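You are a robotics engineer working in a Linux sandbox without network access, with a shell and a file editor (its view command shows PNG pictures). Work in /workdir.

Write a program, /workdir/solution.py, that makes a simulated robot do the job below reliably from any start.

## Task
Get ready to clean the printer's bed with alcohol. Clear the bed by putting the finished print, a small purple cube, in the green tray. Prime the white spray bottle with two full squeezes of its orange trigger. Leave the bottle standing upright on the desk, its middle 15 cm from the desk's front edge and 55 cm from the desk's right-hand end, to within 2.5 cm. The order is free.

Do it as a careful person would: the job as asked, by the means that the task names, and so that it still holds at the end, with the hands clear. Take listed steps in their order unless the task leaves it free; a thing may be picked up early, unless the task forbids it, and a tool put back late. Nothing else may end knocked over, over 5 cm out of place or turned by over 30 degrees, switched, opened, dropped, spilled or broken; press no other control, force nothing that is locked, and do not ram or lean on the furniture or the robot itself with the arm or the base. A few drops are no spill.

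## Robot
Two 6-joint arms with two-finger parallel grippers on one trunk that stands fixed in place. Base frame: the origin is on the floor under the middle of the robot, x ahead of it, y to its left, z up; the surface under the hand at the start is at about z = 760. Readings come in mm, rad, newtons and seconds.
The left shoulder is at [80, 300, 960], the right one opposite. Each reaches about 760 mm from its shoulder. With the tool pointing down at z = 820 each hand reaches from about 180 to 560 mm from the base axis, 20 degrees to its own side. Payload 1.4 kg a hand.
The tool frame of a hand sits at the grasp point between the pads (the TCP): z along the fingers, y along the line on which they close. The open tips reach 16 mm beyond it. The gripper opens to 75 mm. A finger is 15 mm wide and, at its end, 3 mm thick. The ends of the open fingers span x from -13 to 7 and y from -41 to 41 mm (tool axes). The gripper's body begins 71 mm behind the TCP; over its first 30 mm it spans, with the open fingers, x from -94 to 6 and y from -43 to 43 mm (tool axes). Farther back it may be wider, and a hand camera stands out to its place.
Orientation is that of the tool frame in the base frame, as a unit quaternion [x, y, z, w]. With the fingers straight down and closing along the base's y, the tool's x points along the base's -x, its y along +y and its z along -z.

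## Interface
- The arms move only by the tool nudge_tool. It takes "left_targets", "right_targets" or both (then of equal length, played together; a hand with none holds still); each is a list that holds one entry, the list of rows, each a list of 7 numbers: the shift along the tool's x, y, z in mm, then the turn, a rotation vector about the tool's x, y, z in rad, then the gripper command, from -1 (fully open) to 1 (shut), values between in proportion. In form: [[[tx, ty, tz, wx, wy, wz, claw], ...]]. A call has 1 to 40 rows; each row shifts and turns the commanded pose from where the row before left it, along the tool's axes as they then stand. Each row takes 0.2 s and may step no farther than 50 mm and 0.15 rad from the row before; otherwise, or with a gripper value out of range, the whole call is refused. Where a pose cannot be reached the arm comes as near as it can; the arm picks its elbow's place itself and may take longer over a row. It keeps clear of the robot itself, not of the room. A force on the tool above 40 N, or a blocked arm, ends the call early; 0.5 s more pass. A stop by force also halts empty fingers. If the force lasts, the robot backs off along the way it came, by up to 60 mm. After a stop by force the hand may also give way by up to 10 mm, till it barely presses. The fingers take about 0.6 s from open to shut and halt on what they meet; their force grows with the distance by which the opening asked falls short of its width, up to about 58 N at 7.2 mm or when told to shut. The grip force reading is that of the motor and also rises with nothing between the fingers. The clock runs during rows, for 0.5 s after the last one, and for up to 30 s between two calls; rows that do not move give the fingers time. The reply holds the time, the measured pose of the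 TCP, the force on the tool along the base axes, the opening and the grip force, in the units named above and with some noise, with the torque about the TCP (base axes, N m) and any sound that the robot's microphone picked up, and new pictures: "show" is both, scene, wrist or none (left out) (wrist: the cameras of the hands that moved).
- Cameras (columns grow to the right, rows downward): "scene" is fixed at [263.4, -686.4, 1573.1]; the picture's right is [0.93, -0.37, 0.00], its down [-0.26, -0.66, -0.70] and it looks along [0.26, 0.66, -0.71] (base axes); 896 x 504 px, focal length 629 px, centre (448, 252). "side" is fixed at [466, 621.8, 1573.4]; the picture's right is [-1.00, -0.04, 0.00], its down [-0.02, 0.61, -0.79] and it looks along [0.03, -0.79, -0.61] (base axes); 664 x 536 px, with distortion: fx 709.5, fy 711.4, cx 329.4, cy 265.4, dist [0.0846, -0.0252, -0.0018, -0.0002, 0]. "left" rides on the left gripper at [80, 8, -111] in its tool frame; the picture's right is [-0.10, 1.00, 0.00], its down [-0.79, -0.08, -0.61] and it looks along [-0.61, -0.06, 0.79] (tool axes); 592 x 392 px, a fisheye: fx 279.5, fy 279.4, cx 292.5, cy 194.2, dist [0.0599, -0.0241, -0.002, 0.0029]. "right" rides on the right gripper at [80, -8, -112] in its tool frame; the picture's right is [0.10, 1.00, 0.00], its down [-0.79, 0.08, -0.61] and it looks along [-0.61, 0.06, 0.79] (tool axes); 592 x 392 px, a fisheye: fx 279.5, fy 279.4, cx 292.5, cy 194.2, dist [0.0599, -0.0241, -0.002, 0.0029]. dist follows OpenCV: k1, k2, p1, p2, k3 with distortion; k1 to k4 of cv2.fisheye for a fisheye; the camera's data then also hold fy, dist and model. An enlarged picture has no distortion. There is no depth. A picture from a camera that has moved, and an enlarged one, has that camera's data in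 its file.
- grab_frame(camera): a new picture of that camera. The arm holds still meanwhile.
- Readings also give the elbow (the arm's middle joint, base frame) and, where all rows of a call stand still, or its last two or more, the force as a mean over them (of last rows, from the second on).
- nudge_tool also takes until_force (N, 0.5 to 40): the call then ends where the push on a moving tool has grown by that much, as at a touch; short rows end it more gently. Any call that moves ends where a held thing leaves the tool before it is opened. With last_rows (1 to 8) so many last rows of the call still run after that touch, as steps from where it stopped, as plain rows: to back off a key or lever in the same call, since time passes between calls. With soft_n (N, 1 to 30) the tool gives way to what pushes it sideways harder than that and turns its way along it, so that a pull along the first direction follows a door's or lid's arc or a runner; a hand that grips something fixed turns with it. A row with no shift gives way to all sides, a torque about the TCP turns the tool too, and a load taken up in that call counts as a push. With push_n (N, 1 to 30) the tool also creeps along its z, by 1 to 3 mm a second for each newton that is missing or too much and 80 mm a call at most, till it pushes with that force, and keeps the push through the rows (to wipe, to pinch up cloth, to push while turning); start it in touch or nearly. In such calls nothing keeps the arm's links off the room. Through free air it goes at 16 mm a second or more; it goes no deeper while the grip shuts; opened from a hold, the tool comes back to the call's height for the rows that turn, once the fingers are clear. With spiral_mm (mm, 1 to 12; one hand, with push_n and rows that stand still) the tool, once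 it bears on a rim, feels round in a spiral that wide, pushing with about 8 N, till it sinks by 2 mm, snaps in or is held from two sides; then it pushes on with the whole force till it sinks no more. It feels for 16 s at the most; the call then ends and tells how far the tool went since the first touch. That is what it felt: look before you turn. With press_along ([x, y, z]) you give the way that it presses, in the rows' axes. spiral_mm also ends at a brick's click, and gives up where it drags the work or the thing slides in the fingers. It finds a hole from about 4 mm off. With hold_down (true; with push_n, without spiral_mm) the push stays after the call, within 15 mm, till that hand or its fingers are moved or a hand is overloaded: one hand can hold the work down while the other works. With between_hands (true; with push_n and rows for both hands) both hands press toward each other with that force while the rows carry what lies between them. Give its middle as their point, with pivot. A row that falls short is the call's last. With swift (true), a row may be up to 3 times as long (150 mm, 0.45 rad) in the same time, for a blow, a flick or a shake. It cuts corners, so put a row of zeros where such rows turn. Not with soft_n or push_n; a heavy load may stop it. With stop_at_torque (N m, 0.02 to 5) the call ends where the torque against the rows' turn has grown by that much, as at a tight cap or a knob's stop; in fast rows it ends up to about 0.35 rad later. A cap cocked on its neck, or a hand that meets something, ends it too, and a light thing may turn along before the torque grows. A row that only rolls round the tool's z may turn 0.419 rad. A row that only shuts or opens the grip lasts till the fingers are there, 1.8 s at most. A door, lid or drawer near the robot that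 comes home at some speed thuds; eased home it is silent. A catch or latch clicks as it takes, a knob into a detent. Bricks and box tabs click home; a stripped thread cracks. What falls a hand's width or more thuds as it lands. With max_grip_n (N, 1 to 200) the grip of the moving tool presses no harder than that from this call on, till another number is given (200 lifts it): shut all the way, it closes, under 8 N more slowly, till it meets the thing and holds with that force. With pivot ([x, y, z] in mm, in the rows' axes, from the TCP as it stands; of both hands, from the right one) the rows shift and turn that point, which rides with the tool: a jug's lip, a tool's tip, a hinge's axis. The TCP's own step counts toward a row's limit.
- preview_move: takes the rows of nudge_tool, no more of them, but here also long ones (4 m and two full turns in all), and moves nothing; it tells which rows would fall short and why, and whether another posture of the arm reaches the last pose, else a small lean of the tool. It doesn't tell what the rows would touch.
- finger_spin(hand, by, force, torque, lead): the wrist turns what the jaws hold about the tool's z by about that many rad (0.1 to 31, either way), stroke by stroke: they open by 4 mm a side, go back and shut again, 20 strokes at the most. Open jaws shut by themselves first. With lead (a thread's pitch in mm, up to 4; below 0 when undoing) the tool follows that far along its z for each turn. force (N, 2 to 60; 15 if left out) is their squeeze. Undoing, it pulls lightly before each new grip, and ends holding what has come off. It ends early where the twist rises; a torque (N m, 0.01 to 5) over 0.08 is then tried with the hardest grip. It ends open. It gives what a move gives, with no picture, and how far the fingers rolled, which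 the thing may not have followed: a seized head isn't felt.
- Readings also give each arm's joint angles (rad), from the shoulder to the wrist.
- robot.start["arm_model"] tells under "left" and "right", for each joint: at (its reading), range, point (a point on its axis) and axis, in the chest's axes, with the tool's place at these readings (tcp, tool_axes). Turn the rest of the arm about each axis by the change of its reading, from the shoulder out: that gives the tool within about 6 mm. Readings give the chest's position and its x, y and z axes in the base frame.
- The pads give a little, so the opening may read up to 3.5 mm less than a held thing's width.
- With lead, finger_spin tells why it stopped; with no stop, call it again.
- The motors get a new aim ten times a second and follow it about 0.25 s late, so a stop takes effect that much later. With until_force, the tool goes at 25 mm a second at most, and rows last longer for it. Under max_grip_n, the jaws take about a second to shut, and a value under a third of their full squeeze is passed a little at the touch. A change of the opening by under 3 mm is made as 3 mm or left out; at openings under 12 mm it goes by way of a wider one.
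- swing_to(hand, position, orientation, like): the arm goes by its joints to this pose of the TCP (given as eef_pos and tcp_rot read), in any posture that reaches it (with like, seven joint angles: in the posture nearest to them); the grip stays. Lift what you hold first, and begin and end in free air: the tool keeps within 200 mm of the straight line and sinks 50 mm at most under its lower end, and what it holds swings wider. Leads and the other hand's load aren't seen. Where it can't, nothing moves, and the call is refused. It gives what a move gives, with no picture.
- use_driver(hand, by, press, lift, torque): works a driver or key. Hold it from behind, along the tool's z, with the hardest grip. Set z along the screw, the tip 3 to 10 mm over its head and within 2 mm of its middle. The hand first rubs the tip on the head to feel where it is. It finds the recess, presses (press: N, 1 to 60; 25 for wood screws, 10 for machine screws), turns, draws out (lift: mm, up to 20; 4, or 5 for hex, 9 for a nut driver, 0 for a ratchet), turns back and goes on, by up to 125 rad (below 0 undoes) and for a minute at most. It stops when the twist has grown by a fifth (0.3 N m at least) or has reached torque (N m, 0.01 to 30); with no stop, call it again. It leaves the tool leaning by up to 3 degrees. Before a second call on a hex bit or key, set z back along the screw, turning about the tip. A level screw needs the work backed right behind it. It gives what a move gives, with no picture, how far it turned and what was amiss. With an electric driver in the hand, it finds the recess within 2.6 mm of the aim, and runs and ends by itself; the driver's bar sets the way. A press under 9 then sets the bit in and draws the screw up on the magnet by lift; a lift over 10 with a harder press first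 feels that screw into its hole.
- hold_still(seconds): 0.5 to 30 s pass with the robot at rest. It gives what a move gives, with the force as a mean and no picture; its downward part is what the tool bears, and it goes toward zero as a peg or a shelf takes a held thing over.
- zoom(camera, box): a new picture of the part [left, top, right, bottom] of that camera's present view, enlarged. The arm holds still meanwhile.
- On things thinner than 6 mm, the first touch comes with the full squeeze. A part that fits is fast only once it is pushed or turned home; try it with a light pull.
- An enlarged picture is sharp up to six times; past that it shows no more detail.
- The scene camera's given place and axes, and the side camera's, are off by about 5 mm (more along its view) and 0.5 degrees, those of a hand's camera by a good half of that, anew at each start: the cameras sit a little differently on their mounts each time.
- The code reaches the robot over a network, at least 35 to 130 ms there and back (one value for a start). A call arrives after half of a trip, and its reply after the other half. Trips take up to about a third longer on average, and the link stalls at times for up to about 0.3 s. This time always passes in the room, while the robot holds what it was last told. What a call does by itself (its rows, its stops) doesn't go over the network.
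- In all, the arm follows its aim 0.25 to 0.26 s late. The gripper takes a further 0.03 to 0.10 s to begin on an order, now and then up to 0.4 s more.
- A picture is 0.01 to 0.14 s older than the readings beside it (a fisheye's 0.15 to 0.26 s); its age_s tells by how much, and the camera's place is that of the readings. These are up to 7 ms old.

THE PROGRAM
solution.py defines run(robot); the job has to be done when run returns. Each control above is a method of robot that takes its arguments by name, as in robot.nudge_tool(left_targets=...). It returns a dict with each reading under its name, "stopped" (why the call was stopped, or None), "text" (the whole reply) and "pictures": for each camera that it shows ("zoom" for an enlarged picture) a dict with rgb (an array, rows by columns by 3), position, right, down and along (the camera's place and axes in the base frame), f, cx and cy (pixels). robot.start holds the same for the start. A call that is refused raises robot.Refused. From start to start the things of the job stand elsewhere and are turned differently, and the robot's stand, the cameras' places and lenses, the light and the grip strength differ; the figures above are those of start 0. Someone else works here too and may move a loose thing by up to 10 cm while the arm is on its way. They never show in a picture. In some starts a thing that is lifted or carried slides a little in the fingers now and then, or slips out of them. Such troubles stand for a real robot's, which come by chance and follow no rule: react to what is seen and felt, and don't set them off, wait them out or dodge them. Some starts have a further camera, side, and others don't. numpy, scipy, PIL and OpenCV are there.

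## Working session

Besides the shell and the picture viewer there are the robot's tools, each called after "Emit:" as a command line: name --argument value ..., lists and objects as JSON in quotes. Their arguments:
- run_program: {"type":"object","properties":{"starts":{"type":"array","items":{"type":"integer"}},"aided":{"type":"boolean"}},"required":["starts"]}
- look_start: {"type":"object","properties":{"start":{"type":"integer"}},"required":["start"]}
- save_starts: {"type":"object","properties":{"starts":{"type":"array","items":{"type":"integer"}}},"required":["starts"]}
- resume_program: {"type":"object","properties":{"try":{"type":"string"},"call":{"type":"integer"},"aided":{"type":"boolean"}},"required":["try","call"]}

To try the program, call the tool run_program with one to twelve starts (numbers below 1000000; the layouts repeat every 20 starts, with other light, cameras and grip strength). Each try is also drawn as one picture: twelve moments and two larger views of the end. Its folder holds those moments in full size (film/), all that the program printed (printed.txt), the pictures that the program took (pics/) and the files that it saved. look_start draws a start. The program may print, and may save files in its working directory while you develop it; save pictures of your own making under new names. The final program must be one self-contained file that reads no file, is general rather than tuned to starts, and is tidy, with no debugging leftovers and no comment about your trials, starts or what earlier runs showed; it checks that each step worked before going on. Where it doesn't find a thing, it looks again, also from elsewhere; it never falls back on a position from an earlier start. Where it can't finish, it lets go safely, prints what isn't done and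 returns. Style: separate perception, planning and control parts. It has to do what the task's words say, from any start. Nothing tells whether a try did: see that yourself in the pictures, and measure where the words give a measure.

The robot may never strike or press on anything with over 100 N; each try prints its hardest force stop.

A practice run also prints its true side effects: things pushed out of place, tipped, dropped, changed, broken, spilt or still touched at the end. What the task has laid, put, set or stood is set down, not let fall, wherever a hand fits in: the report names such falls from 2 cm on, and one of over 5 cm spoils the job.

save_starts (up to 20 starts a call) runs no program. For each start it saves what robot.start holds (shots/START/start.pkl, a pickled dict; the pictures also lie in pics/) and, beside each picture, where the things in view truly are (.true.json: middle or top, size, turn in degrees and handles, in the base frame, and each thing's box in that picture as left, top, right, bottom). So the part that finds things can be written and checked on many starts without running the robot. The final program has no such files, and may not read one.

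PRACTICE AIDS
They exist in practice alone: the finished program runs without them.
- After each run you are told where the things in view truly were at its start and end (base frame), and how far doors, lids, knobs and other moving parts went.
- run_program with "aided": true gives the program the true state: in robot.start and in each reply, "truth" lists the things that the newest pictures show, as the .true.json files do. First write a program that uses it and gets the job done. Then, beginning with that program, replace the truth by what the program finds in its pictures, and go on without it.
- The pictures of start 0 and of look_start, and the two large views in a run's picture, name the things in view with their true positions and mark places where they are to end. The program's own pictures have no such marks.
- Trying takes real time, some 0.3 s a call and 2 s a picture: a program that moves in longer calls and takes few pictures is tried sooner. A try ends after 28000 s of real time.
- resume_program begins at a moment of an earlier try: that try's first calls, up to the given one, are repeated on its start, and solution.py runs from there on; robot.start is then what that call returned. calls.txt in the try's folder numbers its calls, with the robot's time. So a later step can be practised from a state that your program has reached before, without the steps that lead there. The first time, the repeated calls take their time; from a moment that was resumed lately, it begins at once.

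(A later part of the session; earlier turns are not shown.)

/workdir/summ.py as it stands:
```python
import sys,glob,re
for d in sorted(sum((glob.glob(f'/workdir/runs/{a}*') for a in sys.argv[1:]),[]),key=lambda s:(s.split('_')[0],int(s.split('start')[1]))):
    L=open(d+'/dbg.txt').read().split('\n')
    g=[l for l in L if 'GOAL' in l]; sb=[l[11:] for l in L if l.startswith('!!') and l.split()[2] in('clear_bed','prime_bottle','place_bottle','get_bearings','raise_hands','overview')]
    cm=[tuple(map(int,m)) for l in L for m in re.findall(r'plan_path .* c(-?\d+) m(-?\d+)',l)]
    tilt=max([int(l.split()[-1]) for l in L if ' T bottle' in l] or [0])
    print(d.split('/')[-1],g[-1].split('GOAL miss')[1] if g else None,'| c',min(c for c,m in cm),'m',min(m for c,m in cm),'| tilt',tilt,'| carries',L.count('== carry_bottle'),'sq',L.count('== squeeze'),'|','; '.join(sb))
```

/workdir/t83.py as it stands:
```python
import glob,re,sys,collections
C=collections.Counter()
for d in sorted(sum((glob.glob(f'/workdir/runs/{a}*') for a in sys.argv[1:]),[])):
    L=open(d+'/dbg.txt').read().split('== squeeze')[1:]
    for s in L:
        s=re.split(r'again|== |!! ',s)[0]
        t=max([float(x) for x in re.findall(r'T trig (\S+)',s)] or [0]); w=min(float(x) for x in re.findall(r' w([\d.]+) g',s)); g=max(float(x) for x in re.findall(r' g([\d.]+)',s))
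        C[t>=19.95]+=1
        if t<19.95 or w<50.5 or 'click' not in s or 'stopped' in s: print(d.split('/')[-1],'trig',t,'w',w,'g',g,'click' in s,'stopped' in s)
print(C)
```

Emit:
run_program --starts '[76,67,40,57,77,79,82,83,84,85]' --aided true

```text
start 76: the program ran to its end; ended at 166 s after 118 calls; force stops 0; side effects: none; picture: runs/031_start76/film.png
truly, at the start (base frame, mm): test cube middle [628.0, -103.0, 918.0], turned -93.0 degrees; finished parts tray middle [486.0, -283.0, 775.0], turned -153.0 degrees; alcohol spray trigger middle [602.0, 160.0, 940.0], turned to -0.0 degrees (shut 0.0, open 20.0); alcohol spray middle [602.0, 191.0, 872.0], turned 90.0 degrees; oak desk middle [746.0, 395.0, 380.0], turned -90.0 degrees; printed gear middle [456.0, -351.0, 767.0], turned -113.0 degrees; printed bracket middle [458.0, -245.0, 782.0], turned -141.0 degrees; test cube middle [513.0, -265.0, 774.0], turned -136.0 degrees; printed gear middle [536.0, -320.0, 767.0], turned -133.0 degrees; printed bracket middle [515.0, -211.0, 782.0], turned -153.0 degrees; test cube middle [548.0, -255.0, 774.0], turned -153.0 degrees; printed gear middle [575.0, -297.0, 767.0], turned -153.0 degrees; front right levelling wheel middle [630.0, -285.0, 875.0], turned to -0.0 degrees (shut -1080.0, open 1080.0); printed bracket middle [645.0, 290.0, 778.0], turned -66.0 degrees; front left levelling wheel middle [630.0, -113.0, 875.0], turned to -0.0 degrees (shut -1080.0, open 1080.0); test cube middle [660.0, 408.0, 770.0], turned -39.0 degrees
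truly, at the end (base frame, mm): test cube middle [421.0, -287.0, 774.0], turned -57.0 degrees; finished parts tray middle [486.0, -283.0, 775.0], turned -153.0 degrees; alcohol spray trigger middle [473.0, 9.0, 940.0], turned to -0.0 degrees (shut 0.0, open 20.0); alcohol spray middle [477.0, 40.0, 872.0], turned 84.0 degrees; oak desk middle [746.0, 395.0, 380.0], turned -90.0 degrees; printed bracket middle [458.0, -245.0, 782.0], turned -141.0 degrees; printed bracket middle [515.0, -211.0, 782.0], turned -153.0 degrees; test cube middle [513.0, -265.0, 774.0], turned -136.0 degrees; printed gear middle [456.0, -351.0, 767.0], turned -113.0 degrees; test cube middle [548.0, -255.0, 774.0], turned -153.0 degrees; printed gear middle [536.0, -320.0, 767.0], turned -133.0 degrees; front left levelling wheel middle [630.0, -113.0, 875.0], turned to -0.0 degrees (shut -1080.0, open 1080.0); front right levelling wheel middle [630.0, -285.0, 875.0], turned to -0.0 degrees (shut -1080.0, open 1080.0); printed gear middle [575.0, -297.0, 767.0], turned -153.0 degrees; printed bracket middle [645.0, 290.0, 778.0], turned -66.0 degrees; build sheet middle [712.0, -199.0, 907.0], turned -90.0 degrees
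truly, parts that move: alcohol spray trigger turns from 0 (shut) to 20 (open) degrees: -0 at the start, -0 to 20 on the way, -0 at the end; front right levelling wheel turns from -1080 (shut) to 1080 (open) degrees: -0 at the start, -0 to -0 on the way, -0 at the end; front left levelling wheel turns from -1080 (shut) to 1080 (open) degrees: -0 at the start, -0 to -0 on the way, -0 at the end; print bed slides from -50 (shut) to 110 (open) mm: 110 at the start, 110 to 110 on the way, 110 at the end; printer start button slides from 0 (shut) to 2 (open) mm: -0 at the start, -0 to -0 on the way, -0 at the end; menu knob turns from 0 (shut) to 280 (open) degrees: 0 at the start, 0 to 0 on the way, 0 at the end; left hot end fan turns from 0 (shut) to 360 (open) degrees: 0 at the start, 0 to 0 on the way, 0 at the end; rear left levelling wheel turns from -1080 (shut) to 1080 (open) degrees: -0 at the start, -0 to -0 on the way, -0 at the end
The job is done.

start 67: the program ran to its end; ended at 166 s after 114 calls; force stops 0; side effects: none; picture: runs/031_start67/film.png
truly, at the start (base frame, mm): test cube middle [621.0, -213.0, 918.0], turned 126.0 degrees; finished parts tray middle [520.0, -205.0, 775.0], turned -22.0 degrees; alcohol spray trigger middle [486.0, 56.0, 940.0], turned to -0.0 degrees (shut 0.0, open 20.0); alcohol spray middle [486.0, 87.0, 872.0], turned 90.0 degrees; oak desk middle [746.0, 345.0, 380.0], turned -90.0 degrees; printed bracket middle [447.0, -230.0, 782.0], turned -22.0 degrees; printed bracket middle [510.0, -252.0, 782.0], turned -10.0 degrees; test cube middle [458.0, -177.0, 774.0], turned -22.0 degrees; test cube middle [489.0, -197.0, 774.0], turned -5.0 degrees; printed gear middle [472.0, -129.0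, 767.0], turned -22.0 degrees; printed gear middle [515.0, -143.0, 767.0], turned -2.0 degrees; printed gear middle [590.0, -183.0, 767.0], turned 18.0 degrees; front left levelling wheel middle [630.0, -163.0, 875.0], turned to -0.0 degrees (shut -1080.0, open 1080.0); printed bracket middle [645.0, 240.0, 778.0], turned -66.0 degrees; test cube middle [660.0, 358.0, 770.0], turned -39.0 degrees; build sheet middle [711.0, -249.0, 907.0], turned -90.0 degrees
truly, at the end (base frame, mm): test cube middle [538.0, -190.0, 774.0], turned 86.0 degrees; finished parts tray middle [520.0, -205.0, 775.0], turned -22.0 degrees; alcohol spray trigger middle [477.0, -41.0, 940.0], turned to -0.0 degrees (shut 0.0, open 20.0); alcohol spray middle [479.0, -10.0, 872.0], turned 87.0 degrees; oak desk middle [746.0, 345.0, 380.0], turned -90.0 degrees; printed bracket middle [447.0, -230.0, 782.0], turned -22.0 degrees; test cube middle [458.0, -177.0, 774.0], turned -22.0 degrees; test cube middle [489.0, -197.0, 774.0], turned -5.0 degrees; printed bracket middle [510.0, -252.0, 782.0], turned -10.0 degrees; printed gear middle [472.0, -129.0, 767.0], turned -22.0 degrees; printed gear middle [515.0, -143.0, 767.0], turned -2.0 degrees; front left levelling wheel middle [630.0, -163.0, 875.0], turned to -0.0 degrees (shut -1080.0, open 1080.0); front right levelling wheel middle [630.0, -335.0, 875.0], turned to -0.0 degrees (shut -1080.0, open 1080.0); printed gear middle [590.0, -183.0, 767.0], turned 18.0 degrees; printed bracket middle [645.0, 240.0, 778.0], turned -66.0 degrees; build sheet middle [712.0, -249.0, 907.0], turned -90.0 degrees
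truly, parts that move: alcohol spray trigger turns from 0 (shut) to 20 (open) degrees: -0 at the start, -0 to 20 on the way, -0 at the end; front left levelling wheel turns from -1080 (shut) to 1080 (open) degrees: -0 at the start, -0 to -0 on the way, -0 at the end; print bed slides from -50 (shut) to 110 (open) mm: 110 at the start, 110 to 110 on the way, 110 at the end; printer start button slides from 0 (shut) to 2 (open) mm: -0 at the start, -0 to -0 on the way, -0 at the end; front right levelling wheel turns from -1080 (shut) to 1080 (open) degrees: -0 at the start, -0 to -0 on the way, -0 at the end; menu knob turns from 0 (shut) to 280 (open) degrees: 0 at the start, 0 to 0 on the way, 0 at the end; rear left levelling wheel turns from -1080 (shut) to 1080 (open) degrees: -0 at the start, -0 to -0 on the way, -0 at the end; right hot end fan turns from 0 (shut) to 360 (open) degrees: -0 at the start, -0 to -0 on the way, -0 at the end
Setback: the cube has moved as the hand came near.
The job is done.

start 40: the program ran to its end; ended at 171 s after 116 calls; force stops 0; side effects: none; picture: runs/031_start40/film.png
truly, at the start (base frame, mm): test cube middle [661.0, -180.0, 918.0], turned 6.0 degrees; finished parts tray middle [531.0, -306.0, 775.0], turned -169.0 degrees; alcohol spray trigger middle [682.0, 42.0, 940.0], turned to -0.0 degrees (shut 0.0, open 20.0); alcohol spray middle [682.0, 73.0, 872.0], turned 90.0 degrees; oak desk middle [796.0, 395.0, 380.0], turned -90.0 degrees; printed gear middle [484.0, -363.0, 767.0], turned -129.0 degrees; printed bracket middle [514.0, -261.0, 782.0], turned -157.0 degrees; test cube middle [562.0, -296.0, 774.0], turned -152.0 degrees; printed gear middle [569.0, -356.0, 767.0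], turned -149.0 degrees; printed bracket middle [579.0, -245.0, 782.0], turned -169.0 degrees; test cube middle [598.0, -296.0, 774.0], turned -169.0 degrees; printed gear middle [612.0, -344.0, 767.0], turned -169.0 degrees; front right levelling wheel middle [680.0, -285.0, 875.0], turned to -0.0 degrees (shut -1080.0, open 1080.0); printed bracket middle [695.0, 290.0, 778.0], turned -66.0 degrees; front left levelling wheel middle [680.0, -113.0, 875.0], turned to -0.0 degrees (shut -1080.0, open 1080.0); test cube middle [710.0, 408.0, 770.0], turned -39.0 degrees
truly, at the end (base frame, mm): test cube middle [465.0, -298.0, 774.0], turned 15.0 degrees; finished parts tray middle [531.0, -306.0, 775.0], turned -169.0 degrees; alcohol spray trigger middle [523.0, 9.0, 940.0], turned to -0.0 degrees (shut 0.0, open 20.0); alcohol spray middle [525.0, 40.0, 872.0], turned 87.0 degrees; oak desk middle [796.0, 395.0, 380.0], turned -90.0 degrees; printed bracket middle [514.0, -261.0, 782.0], turned -157.0 degrees; printed gear middle [484.0, -363.0, 767.0], turned -129.0 degrees; test cube middle [562.0, -296.0, 774.0], turned -152.0 degrees; printed bracket middle [579.0, -245.0, 782.0], turned -169.0 degrees; test cube middle [598.0, -296.0, 774.0], turned -169.0 degrees; front left levelling wheel middle [680.0, -113.0, 875.0], turned to 0.0 degrees (shut -1080.0, open 1080.0); printed gear middle [569.0, -356.0, 767.0], turned -149.0 degrees; front right levelling wheel middle [680.0, -285.0, 875.0], turned to 0.0 degrees (shut -1080.0, open 1080.0); printed gear middle [612.0, -344.0, 767.0], turned -169.0 degrees; build sheet middle [762.0, -199.0, 907.0], turned -90.0 degrees; print bed middle [765.0, -199.0, 896.0], slid to 110.0 (shut -50.0, open 110.0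)
truly, parts that move: alcohol spray trigger turns from 0 (shut) to 20 (open) degrees: -0 at the start, -0 to 20 on the way, -0 at the end; front right levelling wheel turns from -1080 (shut) to 1080 (open) degrees: -0 at the start, -0 to -0 on the way, 0 at the end; front left levelling wheel turns from -1080 (shut) to 1080 (open) degrees: -0 at the start, -0 to -0 on the way, 0 at the end; print bed slides from -50 (shut) to 110 (open) mm: 110 at the start, 110 to 110 on the way, 110 at the end; printer start button slides from 0 (shut) to 2 (open) mm: -0 at the start, -0 to -0 on the way, -0 at the end; menu knob turns from 0 (shut) to 280 (open) degrees: 0 at the start, 0 to 0 on the way, 0 at the end; rear left levelling wheel turns from -1080 (shut) to 1080 (open) degrees: -0 at the start, -0 to -0 on the way, 0 at the end; left hot end fan turns from 0 (shut) to 360 (open) degrees: 0 at the start, 0 to 0 on the way, 0 at the end
The job is done.

start 57: the program ran to its end; ended at 177 s after 119 calls; force stops 0; side effects: none; picture: runs/031_start57/film.png
truly, at the start (base frame, mm): test cube middle [681.0, -171.0, 918.0], turned 3.0 degrees; finished parts tray middle [476.0, -195.0, 775.0], turned 30.0 degrees; alcohol spray trigger middle [616.0, 8.0, 940.0], turned to -0.0 degrees (shut 0.0, open 20.0); alcohol spray middle [616.0, 39.0, 872.0], turned 90.0 degrees; oak desk middle [796.0, 345.0, 380.0], turned -90.0 degrees; printed bracket middle [452.0, -268.0, 782.0], turned 30.0 degrees; test cube middle [416.0, -227.0, 774.0], turned 30.0 degrees; test cube middle [450.0, -215.0, 774.0], turned 47.0 degrees; printed gear middle [387.0, -187.0, 767.0], turned 30.0 degrees; printed bracket middle [507.0, -231.0, 782.0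], turned 42.0 degrees; printed gear middle [424.0, -161.0, 767.0], turned 50.0 degrees; printed gear middle [501.0, -126.0, 767.0], turned 70.0 degrees; front right levelling wheel middle [680.0, -335.0, 875.0], turned to -0.0 degrees (shut -1080.0, open 1080.0); front left levelling wheel middle [680.0, -163.0, 875.0], turned to -0.0 degrees (shut -1080.0, open 1080.0); printed bracket middle [695.0, 240.0, 778.0], turned -66.0 degrees; test cube middle [710.0, 358.0, 770.0], turned -39.0 degrees
truly, at the end (base frame, mm): test cube middle [537.0, -180.0, 774.0], turned 61.0 degrees; finished parts tray middle [476.0, -195.0, 775.0], turned 30.0 degrees; alcohol spray trigger middle [529.0, -43.0, 940.0], turned to -0.0 degrees (shut 0.0, open 20.0); alcohol spray middle [530.0, -13.0, 872.0], turned 88.0 degrees; oak desk middle [796.0, 345.0, 380.0], turned -90.0 degrees; test cube middle [416.0, -227.0, 774.0], turned 30.0 degrees; printed gear middle [387.0, -187.0, 767.0], turned 30.0 degrees; printed bracket middle [452.0, -268.0, 782.0], turned 30.0 degrees; test cube middle [451.0, -215.0, 774.0], turned 47.0 degrees; printed gear middle [424.0, -161.0, 767.0], turned 50.0 degrees; printed bracket middle [507.0, -231.0, 782.0], turned 42.0 degrees; printed gear middle [501.0, -125.0, 767.0], turned 70.0 degrees; front left levelling wheel middle [680.0, -163.0, 875.0], turned to -0.0 degrees (shut -1080.0, open 1080.0); front right levelling wheel middle [680.0, -335.0, 875.0], turned to -0.0 degrees (shut -1080.0, open 1080.0); build sheet middle [762.0, -249.0, 907.0], turned -90.0 degrees; print bed middle [765.0, -249.0, 896.0], slid to 110.0 (shut -50.0, open 110.0)
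truly, parts that move: alcohol spray trigger turns from 0 (shut) to 20 (open) degrees: -0 at the start, -0 to 20 on the way, -0 at the end; front right levelling wheel turns from -1080 (shut) to 1080 (open) degrees: -0 at the start, -0 to -0 on the way, -0 at the end; front left levelling wheel turns from -1080 (shut) to 1080 (open) degrees: -0 at the start, -0 to -0 on the way, -0 at the end; print bed slides from -50 (shut) to 110 (open) mm: 110 at the start, 110 to 110 on the way, 110 at the end; printer start button slides from 0 (shut) to 2 (open) mm: -0 at the start, -0 to -0 on the way, -0 at the end; menu knob turns from 0 (shut) to 280 (open) degrees: 0 at the start, 0 to 0 on the way, 0 at the end; left hot end fan turns from 0 (shut) to 360 (open) degrees: 0 at the start, 0 to 0 on the way, 0 at the end; printer power switch turns from -13 (shut) to 13 (open) degrees: 13 at the start, 13 to 13 on the way, 13 at the end
Setback: the cube has moved as the hand came near.
The job is done.

start 77: the program ran to its end; ended at 160 s after 109 calls; force stops 0; side effects: none; picture: runs/031_start77/film.png
truly, at the start (base frame, mm): test cube middle [681.0, -171.0, 918.0], turned 3.0 degrees; finished parts tray middle [476.0, -195.0, 775.0], turned 30.0 degrees; alcohol spray trigger middle [616.0, 8.0, 940.0], turned to -0.0 degrees (shut 0.0, open 20.0); alcohol spray middle [616.0, 39.0, 872.0], turned 90.0 degrees; oak desk middle [796.0, 345.0, 380.0], turned -90.0 degrees; printed bracket middle [452.0, -268.0, 782.0], turned 30.0 degrees; test cube middle [416.0, -227.0, 774.0], turned 30.0 degrees; test cube middle [450.0, -215.0, 774.0], turned 47.0 degrees; printed bracket middle [507.0, -231.0, 782.0], turned 42.0 degrees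; printed gear middle [387.0, -187.0, 767.0], turned 30.0 degrees; printed gear middle [424.0, -161.0, 767.0], turned 50.0 degrees; printed gear middle [501.0, -126.0, 767.0], turned 70.0 degrees; front right levelling wheel middle [680.0, -335.0, 875.0], turned to -0.0 degrees (shut -1080.0, open 1080.0); front left levelling wheel middle [680.0, -163.0, 875.0], turned to -0.0 degrees (shut -1080.0, open 1080.0); printed bracket middle [695.0, 240.0, 778.0], turned -66.0 degrees; test cube middle [710.0, 358.0, 770.0], turned -39.0 degrees
truly, at the end (base frame, mm): test cube middle [535.0, -183.0, 774.0], turned 58.0 degrees; finished parts tray middle [476.0, -195.0, 775.0], turned 30.0 degrees; alcohol spray trigger middle [527.0, -43.0, 940.0], turned to -0.0 degrees (shut 0.0, open 20.0); alcohol spray middle [529.0, -13.0, 872.0], turned 87.0 degrees; oak desk middle [796.0, 345.0, 380.0], turned -90.0 degrees; test cube middle [416.0, -227.0, 774.0], turned 30.0 degrees; printed gear middle [387.0, -187.0, 767.0], turned 30.0 degrees; printed bracket middle [452.0, -268.0, 782.0], turned 30.0 degrees; test cube middle [450.0, -215.0, 774.0], turned 47.0 degrees; printed gear middle [424.0, -161.0, 767.0], turned 50.0 degrees; printed bracket middle [507.0, -231.0, 782.0], turned 42.0 degrees; printed gear middle [501.0, -126.0, 767.0], turned 70.0 degrees; front left levelling wheel middle [680.0, -163.0, 875.0], turned to -0.0 degrees (shut -1080.0, open 1080.0); front right levelling wheel middle [680.0, -335.0, 875.0], turned to -0.0 degrees (shut -1080.0, open 1080.0); build sheet middle [762.0, -249.0, 907.0], turned -90.0 degrees; print bed middle [765.0, -249.0, 896.0], slid to 110.0 (shut -50.0, open 110.0)
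truly, parts that move: alcohol spray trigger turns from 0 (shut) to 20 (open) degrees: -0 at the start, -0 to 20 on the way, -0 at the end; front right levelling wheel turns from -1080 (shut) to 1080 (open) degrees: -0 at the start, -0 to -0 on the way, -0 at the end; front left levelling wheel turns from -1080 (shut) to 1080 (open) degrees: -0 at the start, -0 to -0 on the way, -0 at the end; print bed slides from -50 (shut) to 110 (open) mm: 110 at the start, 110 to 110 on the way, 110 at the end; menu knob turns from 0 (shut) to 280 (open) degrees: 0 at the start, 0 to 0 on the way, 0 at the end; printer start button slides from 0 (shut) to 2 (open) mm: -0 at the start, -0 to -0 on the way, -0 at the end; left hot end fan turns from 0 (shut) to 360 (open) degrees: 0 at the start, 0 to 0 on the way, 0 at the end; light bar switch turns from -13 (shut) to 13 (open) degrees: 13 at the start, 13 to 13 on the way, 13 at the end
The job is done.

start 79: the program ran to its end; ended at 166 s after 111 calls; force stops 0; side effects: none; picture: runs/031_start79/film.png
truly, at the start (base frame, mm): test cube middle [620.0, -144.0, 918.0], turned -62.0 degrees; finished parts tray middle [509.0, -179.0, 775.0], turned 117.0 degrees; alcohol spray trigger middle [631.0, 95.0, 940.0], turned to -0.0 degrees (shut 0.0, open 20.0); alcohol spray middle [631.0, 126.0, 872.0], turned 90.0 degrees; oak desk middle [746.0, 395.0, 380.0], turned -90.0 degrees; printed gear middle [472.0, -229.0, 767.0], turned 137.0 degrees; printed gear middle [496.0, -268.0, 767.0], turned 117.0 degrees; test cube middle [537.0, -241.0, 774.0], turned 117.0 degrees; test cube middle [527.0, -206.0, 774.0], turned 134.0 degrees; printed gear middle [441.0, -149.0, 767.0], turned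 157.0 degrees; front right levelling wheel middle [630.0, -285.0, 875.0], turned to -0.0 degrees (shut -1080.0, open 1080.0); printed bracket middle [581.0, -208.0, 782.0], turned 117.0 degrees; printed bracket middle [547.0, -151.0, 782.0], turned 129.0 degrees; printed bracket middle [645.0, 290.0, 778.0], turned -66.0 degrees; front left levelling wheel middle [630.0, -113.0, 875.0], turned to -0.0 degrees (shut -1080.0, open 1080.0); test cube middle [660.0, 408.0, 770.0], turned -39.0 degrees
truly, at the end (base frame, mm): test cube middle [492.0, -119.0, 774.0], turned -61.0 degrees; finished parts tray middle [509.0, -179.0, 775.0], turned 117.0 degrees; alcohol spray trigger middle [473.0, 12.0, 940.0], turned to -0.0 degrees (shut 0.0, open 20.0); alcohol spray middle [477.0, 43.0, 872.0], turned 84.0 degrees; oak desk middle [746.0, 395.0, 380.0], turned -90.0 degrees; printed gear middle [441.0, -149.0, 767.0], turned 157.0 degrees; printed gear middle [472.0, -229.0, 767.0], turned 137.0 degrees; printed gear middle [496.0, -268.0, 767.0], turned 117.0 degrees; test cube middle [527.0, -206.0, 774.0], turned 134.0 degrees; test cube middle [537.0, -241.0, 774.0], turned 117.0 degrees; printed bracket middle [547.0, -151.0, 782.0], turned 129.0 degrees; front left levelling wheel middle [630.0, -113.0, 875.0], turned to 0.0 degrees (shut -1080.0, open 1080.0); front right levelling wheel middle [630.0, -285.0, 875.0], turned to 0.0 degrees (shut -1080.0, open 1080.0); printed bracket middle [581.0, -208.0, 782.0], turned 117.0 degrees; printed bracket middle [645.0, 290.0, 778.0], turned -66.0 degrees; build sheet middle [712.0, -199.0, 907.0], turned -90.0 degrees
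truly, parts that move: alcohol spray trigger turns from 0 (shut) to 20 (open) degrees: -0 at the start, -0 to 20 on the way, -0 at the end; front right levelling wheel turns from -1080 (shut) to 1080 (open) degrees: -0 at the start, -0 to -0 on the way, 0 at the end; front left levelling wheel turns from -1080 (shut) to 1080 (open) degrees: -0 at the start, -0 to -0 on the way, 0 at the end; print bed slides from -50 (shut) to 110 (open) mm: 110 at the start, 110 to 110 on the way, 110 at the end; printer start button slides from 0 (shut) to 2 (open) mm: -0 at the start, -0 to -0 on the way, -0 at the end; menu knob turns from 0 (shut) to 280 (open) degrees: 0 at the start, 0 to 0 on the way, 0 at the end; rear left levelling wheel turns from -1080 (shut) to 1080 (open) degrees: -0 at the start, -0 to -0 on the way, 0 at the end; left hot end fan turns from 0 (shut) to 360 (open) degrees: 0 at the start, 0 to 0 on the way, 0 at the end
The job is done.

start 82: the program ran to its end; ended at 184 s after 126 calls; force stops 0; side effects: none; picture: runs/031_start82/film.png
truly, at the start (base frame, mm): test cube middle [665.0, -107.0, 918.0], turned 127.0 degrees; finished parts tray middle [543.0, -275.0, 775.0], turned 83.0 degrees; alcohol spray trigger middle [599.0, 227.0, 940.0], turned to -0.0 degrees (shut 0.0, open 20.0); alcohol spray middle [599.0, 258.0, 872.0], turned 90.0 degrees; oak desk middle [796.0, 395.0, 380.0], turned -90.0 degrees; printed gear middle [484.0, -296.0, 767.0], turned 103.0 degrees; printed gear middle [483.0, -341.0, 767.0], turned 83.0 degrees; test cube middle [532.0, -342.0, 774.0], turned 83.0 degrees; printed gear middle [503.0, -213.0, 767.0], turned 123.0 degrees; test cube middle [543.0, -307.0, 774.0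], turned 100.0 degrees; printed bracket middle [587.0, -339.0, 782.0], turned 83.0 degrees; printed bracket middle [591.0, -273.0, 782.0], turned 95.0 degrees; front right levelling wheel middle [680.0, -285.0, 875.0], turned to -0.0 degrees (shut -1080.0, open 1080.0); printed bracket middle [695.0, 290.0, 778.0], turned -66.0 degrees; front left levelling wheel middle [680.0, -113.0, 875.0], turned to -0.0 degrees (shut -1080.0, open 1080.0); test cube middle [710.0, 408.0, 770.0], turned -39.0 degrees
truly, at the end (base frame, mm): test cube middle [560.0, -216.0, 774.0], turned 93.0 degrees; finished parts tray middle [543.0, -275.0, 775.0], turned 83.0 degrees; alcohol spray trigger middle [524.0, -4.0, 940.0], turned to -0.0 degrees (shut 0.0, open 20.0); alcohol spray middle [526.0, 26.0, 872.0], turned 87.0 degrees; oak desk middle [796.0, 395.0, 380.0], turned -90.0 degrees; printed gear middle [503.0, -213.0, 767.0], turned 123.0 degrees; printed gear middle [484.0, -296.0, 767.0], turned 103.0 degrees; printed gear middle [483.0, -341.0, 767.0], turned 83.0 degrees; test cube middle [543.0, -307.0, 774.0], turned 100.0 degrees; test cube middle [532.0, -342.0, 774.0], turned 83.0 degrees; printed bracket middle [591.0, -273.0, 782.0], turned 95.0 degrees; front left levelling wheel middle [680.0, -113.0, 875.0], turned to -0.0 degrees (shut -1080.0, open 1080.0); front right levelling wheel middle [680.0, -285.0, 875.0], turned to -0.0 degrees (shut -1080.0, open 1080.0); printed bracket middle [587.0, -339.0, 782.0], turned 83.0 degrees; build sheet middle [762.0, -199.0, 907.0], turned -90.0 degrees; print bed middle [765.0, -199.0, 896.0], slid to 110.0 (shut -50.0, open 110.0)
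truly, parts that move: alcohol spray trigger turns from 0 (shut) to 20 (open) degrees: -0 at the start, -0 to 20 on the way, -0 at the end; front right levelling wheel turns from -1080 (shut) to 1080 (open) degrees: -0 at the start, -0 to -0 on the way, -0 at the end; front left levelling wheel turns from -1080 (shut) to 1080 (open) degrees: -0 at the start, -0 to -0 on the way, -0 at the end; print bed slides from -50 (shut) to 110 (open) mm: 110 at the start, 110 to 110 on the way, 110 at the end; printer start button slides from 0 (shut) to 2 (open) mm: -0 at the start, -0 to -0 on the way, -0 at the end; menu knob turns from 0 (shut) to 280 (open) degrees: 0 at the start, 0 to 0 on the way, 0 at the end; left hot end fan turns from 0 (shut) to 360 (open) degrees: 0 at the start, 0 to 0 on the way, 0 at the end; rear left levelling wheel turns from -1080 (shut) to 1080 (open) degrees: -0 at the start, -0 to -0 on the way, -0 at the end
Setback: the cube has moved as the hand came near.
The job is done.

start 83: the program ran to its end; ended at 155 s after 105 calls; force stops 0; side effects: none; picture: runs/031_start83/film.png
truly, at the start (base frame, mm): test cube middle [702.0, -68.0, 918.0], turned -91.0 degrees; finished parts tray middle [529.0, -220.0, 775.0], turned 31.0 degrees; alcohol spray trigger middle [436.0, 181.0, 940.0], turned to -0.0 degrees (shut 0.0, open 20.0); alcohol spray middle [436.0, 212.0, 872.0], turned 90.0 degrees; oak desk middle [796.0, 445.0, 380.0], turned -90.0 degrees; test cube middle [469.0, -252.0, 774.0], turned 31.0 degrees; printed bracket middle [506.0, -294.0, 782.0], turned 31.0 degrees; printed gear middle [440.0, -213.0, 767.0], turned 31.0 degrees; test cube middle [504.0, -240.0, 774.0], turned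 48.0 degrees; printed gear middle [476.0, -186.0, 767.0], turned 51.0 degrees; printed bracket middle [560.0, -256.0, 782.0], turned 43.0 degrees; printed gear middle [554.0, -150.0, 767.0], turned 71.0 degrees; front right levelling wheel middle [680.0, -235.0, 875.0], turned to -0.0 degrees (shut -1080.0, open 1080.0); front left levelling wheel middle [680.0, -63.0, 875.0], turned to -0.0 degrees (shut -1080.0, open 1080.0); build sheet middle [761.0, -149.0, 907.0], turned -90.0 degrees; print bed middle [765.0, -149.0, 896.0], slid to 110.0 (shut -50.0, open 110.0)
truly, at the end (base frame, mm): test cube middle [529.0, -209.0, 774.0], turned -36.0 degrees; finished parts tray middle [530.0, -219.0, 775.0], turned 31.0 degrees; alcohol spray trigger middle [519.0, 58.0, 940.0], turned to -0.0 degrees (shut 0.0, open 20.0); alcohol spray middle [526.0, 88.0, 872.0], turned 78.0 degrees; oak desk middle [796.0, 445.0, 380.0], turned -90.0 degrees; printed gear middle [441.0, -212.0, 767.0], turned 31.0 degrees; printed gear middle [478.0, -186.0, 767.0], turned 51.0 degrees; test cube middle [470.0, -252.0, 774.0], turned 31.0 degrees; test cube middle [505.0, -239.0, 774.0], turned 48.0 degrees; printed gear middle [555.0, -150.0, 767.0], turned 71.0 degrees; printed bracket middle [507.0, -293.0, 782.0], turned 31.0 degrees; printed bracket middle [561.0, -256.0, 782.0], turned 43.0 degrees; front left levelling wheel middle [680.0, -63.0, 875.0], turned to 0.0 degrees (shut -1080.0, open 1080.0); front right levelling wheel middle [680.0, -235.0, 875.0], turned to 0.0 degrees (shut -1080.0, open 1080.0); build sheet middle [761.0, -149.0, 907.0], turned -90.0 degrees; print bed middle [765.0, -149.0, 896.0], slid to 110.0 (shut -50.0, open 110.0)
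truly, parts that move: alcohol spray trigger turns from 0 (shut) to 20 (open) degrees: -0 at the start, -0 to 20 on the way, -0 at the end; front right levelling wheel turns from -1080 (shut) to 1080 (open) degrees: -0 at the start, -0 to -0 on the way, 0 at the end; front left levelling wheel turns from -1080 (shut) to 1080 (open) degrees: -0 at the start, -0 to -0 on the way, 0 at the end; print bed slides from -50 (shut) to 110 (open) mm: 110 at the start, 110 to 110 on the way, 110 at the end; printer start button slides from 0 (shut) to 2 (open) mm: -0 at the start, -0 to -0 on the way, -0 at the end; menu knob turns from 0 (shut) to 280 (open) degrees: 0 at the start, 0 to 0 on the way, 0 at the end; left hot end fan turns from 0 (shut) to 360 (open) degrees: 0 at the start, 0 to 0 on the way, 0 at the end; light bar switch turns from -13 (shut) to 13 (open) degrees: 13 at the start, 13 to 13 on the way, 13 at the end
The job is done.

start 84: the program ran to its end; ended at 168 s after 113 calls; force stops 0; side effects: none; picture: runs/031_start84/film.png
truly, at the start (base frame, mm): test cube middle [725.0, -143.0, 918.0], turned -166.0 degrees; finished parts tray middle [542.0, -238.0, 775.0], turned 153.0 degrees; alcohol spray trigger middle [570.0, 175.0, 940.0], turned to -0.0 degrees (shut 0.0, open 20.0); alcohol spray middle [570.0, 206.0, 872.0], turned 90.0 degrees; oak desk middle [846.0, 395.0, 380.0], turned -90.0 degrees; printed gear middle [470.0, -255.0, 767.0], turned -167.0 degrees; printed gear middle [542.0, -301.0, 767.0], turned 173.0 degrees; test cube middle [572.0, -249.0, 774.0], turned 170.0 degrees; printed gear middle [584.0, -317.0, 767.0], turned 153.0 degrees; printed bracket middle [556.0, -192.0, 782.0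], turned 165.0 degrees; test cube middle [601.0, -271.0, 774.0], turned 153.0 degrees; printed bracket middle [617.0, -218.0, 782.0], turned 153.0 degrees; front right levelling wheel middle [730.0, -285.0, 875.0], turned to -0.0 degrees (shut -1080.0, open 1080.0); printed bracket middle [745.0, 290.0, 778.0], turned -66.0 degrees; front left levelling wheel middle [730.0, -113.0, 875.0], turned to -0.0 degrees (shut -1080.0, open 1080.0); test cube middle [760.0, 408.0, 770.0], turned -39.0 degrees
truly, at the end (base frame, mm): test cube middle [495.0, -190.0, 774.0], turned 157.0 degrees; finished parts tray middle [542.0, -238.0, 775.0], turned 153.0 degrees; alcohol spray trigger middle [573.0, 0.0, 940.0], turned to -0.0 degrees (shut 0.0, open 20.0); alcohol spray middle [575.0, 31.0, 872.0], turned 85.0 degrees; oak desk middle [846.0, 395.0, 380.0], turned -90.0 degrees; printed gear middle [470.0, -255.0, 767.0], turned -167.0 degrees; printed bracket middle [556.0, -192.0, 782.0], turned 165.0 degrees; test cube middle [572.0, -249.0, 774.0], turned 170.0 degrees; printed gear middle [542.0, -301.0, 767.0], turned 173.0 degrees; test cube middle [601.0, -271.0, 774.0], turned 153.0 degrees; printed bracket middle [617.0, -218.0, 782.0], turned 153.0 degrees; printed gear middle [584.0, -317.0, 767.0], turned 153.0 degrees; front left levelling wheel middle [730.0, -113.0, 875.0], turned to 0.0 degrees (shut -1080.0, open 1080.0); front right levelling wheel middle [730.0, -285.0, 875.0], turned to 0.0 degrees (shut -1080.0, open 1080.0); build sheet middle [812.0, -199.0, 907.0], turned -90.0 degrees; print bed middle [815.0, -199.0, 896.0], slid to 110.0 (shut -50.0, open 110.0)
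truly, parts that move: alcohol spray trigger turns from 0 (shut) to 20 (open) degrees: -0 at the start, -0 to 20 on the way, -0 at the end; front right levelling wheel turns from -1080 (shut) to 1080 (open) degrees: -0 at the start, -0 to -0 on the way, 0 at the end; front left levelling wheel turns from -1080 (shut) to 1080 (open) degrees: -0 at the start, -0 to -0 on the way, 0 at the end; print bed slides from -50 (shut) to 110 (open) mm: 110 at the start, 110 to 110 on the way, 110 at the end; printer start button slides from 0 (shut) to 2 (open) mm: -0 at the start, -0 to -0 on the way, -0 at the end; menu knob turns from 0 (shut) to 280 (open) degrees: 0 at the start, 0 to 0 on the way, 0 at the end; rear left levelling wheel turns from -1080 (shut) to 1080 (open) degrees: -0 at the start, -0 to -0 on the way, 0 at the end; left hot end fan turns from 0 (shut) to 360 (open) degrees: 0 at the start, 0 to 0 on the way, 0 at the end
The job is done.

start 85: the program ran to its end; ended at 173 s after 112 calls; force stops 0; side effects: none; picture: runs/031_start85/film.png
truly, at the start (base frame, mm): test cube middle [693.0, -172.0, 918.0], turned 63.0 degrees; finished parts tray middle [527.0, -271.0, 775.0], turned 21.0 degrees; alcohol spray trigger middle [467.0, 129.0, 940.0], turned to -0.0 degrees (shut 0.0, open 20.0); alcohol spray middle [467.0, 160.0, 872.0], turned 90.0 degrees; oak desk middle [796.0, 395.0, 380.0], turned -90.0 degrees; test cube middle [462.0, -292.0, 774.0], turned 21.0 degrees; printed gear middle [440.0, -248.0, 767.0], turned 21.0 degrees; printed bracket middle [491.0, -339.0, 782.0], turned 21.0 degrees; test cube middle [498.0, -286.0, 774.0], turned 38.0 degrees; printed gear middle [481.0, -228.0, 767.0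], turned 41.0 degrees; printed bracket middle [551.0, -312.0, 782.0], turned 33.0 degrees; printed gear middle [564.0, -207.0, 767.0], turned 61.0 degrees; front right levelling wheel middle [680.0, -285.0, 875.0], turned to -0.0 degrees (shut -1080.0, open 1080.0); printed bracket middle [695.0, 290.0, 778.0], turned -66.0 degrees; front left levelling wheel middle [680.0, -113.0, 875.0], turned to -0.0 degrees (shut -1080.0, open 1080.0); test cube middle [710.0, 408.0, 770.0], turned -39.0 degrees
truly, at the end (base frame, mm): test cube middle [538.0, -259.0, 774.0], turned 124.0 degrees; finished parts tray middle [527.0, -271.0, 775.0], turned 21.0 degrees; alcohol spray trigger middle [520.0, 5.0, 940.0], turned to -0.0 degrees (shut 0.0, open 20.0); alcohol spray middle [524.0, 36.0, 872.0], turned 81.0 degrees; oak desk middle [796.0, 395.0, 380.0], turned -90.0 degrees; printed gear middle [441.0, -248.0, 767.0], turned 21.0 degrees; printed gear middle [481.0, -228.0, 767.0], turned 41.0 degrees; test cube middle [463.0, -292.0, 774.0], turned 21.0 degrees; test cube middle [499.0, -286.0, 774.0], turned 38.0 degrees; printed bracket middle [491.0, -339.0, 782.0], turned 21.0 degrees; printed gear middle [564.0, -207.0, 767.0], turned 61.0 degrees; printed bracket middle [551.0, -312.0, 782.0], turned 33.0 degrees; front left levelling wheel middle [680.0, -113.0, 875.0], turned to -0.0 degrees (shut -1080.0, open 1080.0); front right levelling wheel middle [680.0, -285.0, 875.0], turned to -0.0 degrees (shut -1080.0, open 1080.0); build sheet middle [761.0, -199.0, 907.0], turned -90.0 degrees; print bed middle [765.0, -199.0, 896.0], slid to 110.0 (shut -50.0, open 110.0)
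truly, parts that move: alcohol spray trigger turns from 0 (shut) to 20 (open) degrees: -0 at the start, -0 to 20 on the way, -0 at the end; front right levelling wheel turns from -1080 (shut) to 1080 (open) degrees: -0 at the start, -0 to -0 on the way, -0 at the end; front left levelling wheel turns from -1080 (shut) to 1080 (open) degrees: -0 at the start, -0 to -0 on the way, -0 at the end; print bed slides from -50 (shut) to 110 (open) mm: 110 at the start, 110 to 110 on the way, 110 at the end; menu knob turns from 0 (shut) to 280 (open) degrees: 0 at the start, 0 to 0 on the way, 0 at the end; rear left levelling wheel turns from -1080 (shut) to 1080 (open) degrees: -0 at the start, -0 to -0 on the way, -0 at the end; light bar switch turns from -13 (shut) to 13 (open) degrees: 13 at the start, 13 to 13 on the way, 13 at the end; left hot end fan turns from 0 (shut) to 360 (open) degrees: 0 at the start, 0 to 0 on the way, 0 at the end
The job is done.
```

```bash
cd /workdir && ls && cat mk.sh && wc -l src/*.py solution.py && OMP_NUM_THREADS=1 python t83.py 031; OMP_NUM_THREADS=1 python summ.py 031
```

```text
__pycache__
built.py
col.pkl
dev.py
dev_old2.py
drop.py
e1.py
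e2.py
e3.py
e4.py
e70.py
e71.py
ed.py
exp.py
lib.py
mk.sh
mkset.py
offs.pkl
pics
runs
set2.pkl
set3.pkl
shots
show.py
sol_dev_027.py
solution.py
sq.sh
src
src_old1
src_old2
src_old3
src_old4
src_old5
src_old6
src_old7
start0
strips.pkl
summ.py
surv.pkl
surv2.pkl
t1.py
t10.py
t11.py
t12.py
t13.py
t14.py
t15.py
t16.py
t17.py
t18.py
t19.py
t2.py
t20.py
t21.py
t22.py
t23.py
t24.py
t25.py
t26.py
t27.py
t28.py
t29.py
t3.py
t30.py
t31.py
t32.py
t33.py
t34.py
t35.py
t36.py
t4.py
t40.py
t41.py
t42.py
t43.py
t44.py
t5.py
t50.py
t51.py
t52.py
t53.py
t54.py
t55.py
t56.py
t57.py
t58.py
t59.py
t6.py
t60.py
t61.py
t62.py
t63.py
t64.py
t65.py
t66.py
t67.py
t68.py
t69.py
t7.py
t70.py
t71.py
t72.py
t73.py
t74.py
t75.py
t76.py
t77.py
t78.py
t79.py
t8.py
t80.py
t81.py
t82.py
t83.py
t84.py
t85.py
t86.py
t87.py
t88.py
t9.py
tr.py
v.png
wrap.py
x1.py
x2.py
#!/bin/bash
# mk.sh [final]
cd /workdir; if [ "$1" = final ]; then cat src/[a-e]*.py > solution.py; else cat src/[a-e]*.py wrap.py > solution.py; fi; python -m py_compile solution.py && wc -l solution.py
   271 src/a_head.py
   528 src/b_percep.py
   356 src/c_plan.py
   200 src/d_control.py
   320 src/e_job.py
  1778 solution.py
  3453 total
031_start40 trig 20.0 w 51.4 g 56.7 True True
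031_start85 trig 20.0 w 51.4 g 52.8 True True
Counter({True: 20})
031_start40  seen (-1.4 4.8) true (-4.9 2.5) | c 19 m 22 | tilt 1 | carries 1 sq 2 | 
031_start57  seen (2.8 5.5) true (0.1 -0.5) | c 10 m 19 | tilt 1 | carries 1 sq 2 | clear_bed the cube has moved as the hand came near
031_start67  seen (0.6 3.1) true (-0.9 2.5) | c 8 m 16 | tilt 2 | carries 1 sq 2 | clear_bed the cube has moved as the hand came near
031_start76  seen (-0.4 4.8) true (-2.7 2.5) | c 17 m 20 | tilt 3 | carries 1 sq 2 | 
031_start77  seen (1.6 7.1) true (-0.9 -0.5) | c 11 m 21 | tilt 2 | carries 1 sq 2 | 
031_start79  seen (-0.9 4.2) true (-2.7 5.5) | c 10 m 17 | tilt 4 | carries 1 sq 2 | 
031_start82  seen (2.1 -4.4) true (-3.9 -11.5) | c 10 m 17 | tilt 2 | carries 1 sq 2 | clear_bed the cube has moved as the hand came near
031_start83  seen (-1.9 1.8) true (-3.5 0.4) | c 9 m -2 | tilt 2 | carries 1 sq 2 | 
031_start84  seen (1.3 -3.0) true (-4.8 -6.5) | c 16 m 14 | tilt 1 | carries 1 sq 2 | 
031_start85  seen (-0.6 1.5) true (-5.6 -1.5) | c 10 m 12 | tilt 2 | carries 1 sq 2 | 
```

```bash
cd /workdir && cp solution.py sol_dev_031.py && ./mk.sh final && (python -m pyflakes solution.py 2>&1 | head) ; awk 'length>120' solution.py | wc -l; awk 'length>110' solution.py | wc -l; grep -n -i -E "open\(|pickle|truth|debug|dbg|trial|start [0-9]|TODO|imwrite|\.save" solution.py; python - <<'E'
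import ast,re
src=open('/workdir/solution.py').read()
t=ast.parse(src)
names=[]
for n in ast.walk(t):
    if isinstance(n,(ast.FunctionDef,ast.ClassDef)): names.append(n.name)
for n in t.body:
    if isinstance(n,ast.Assign):
        for x in n.targets:
            for y in ast.walk(x):
                if isinstance(y,ast.Name): names.append(y.id)
    if isinstance(n,(ast.Import,ast.ImportFrom)):
        for a in n.names: names.append(a.asname or a.name)
for n in names:
    if len(re.findall(r'\b'+re.escape(n)+r'\b',src))<2: print('unused',n)
E
```

```text
1675 solution.py
python3.13: No module named pyflakes
13
53
487:    def posed(trial):
488:        return [replace(t, place=v[:3], yaw=v[3]) for t, v in zip(things, trial[6:].reshape(-1, 4))]
490:    def residuals(trial):
491:        world = np.vstack([t.to_world(own) for t, own in zip(posed(trial), samples)])
492:        pose = view.carrier.true_pose(belief.offsets + belief.spread @ trial[:6])
575:    def residuals(trial):
576:        return ((view.project(view.pose.to_world(points - trial)) - targets) * across).sum(1)
unused TRIGGER_STROKE
```

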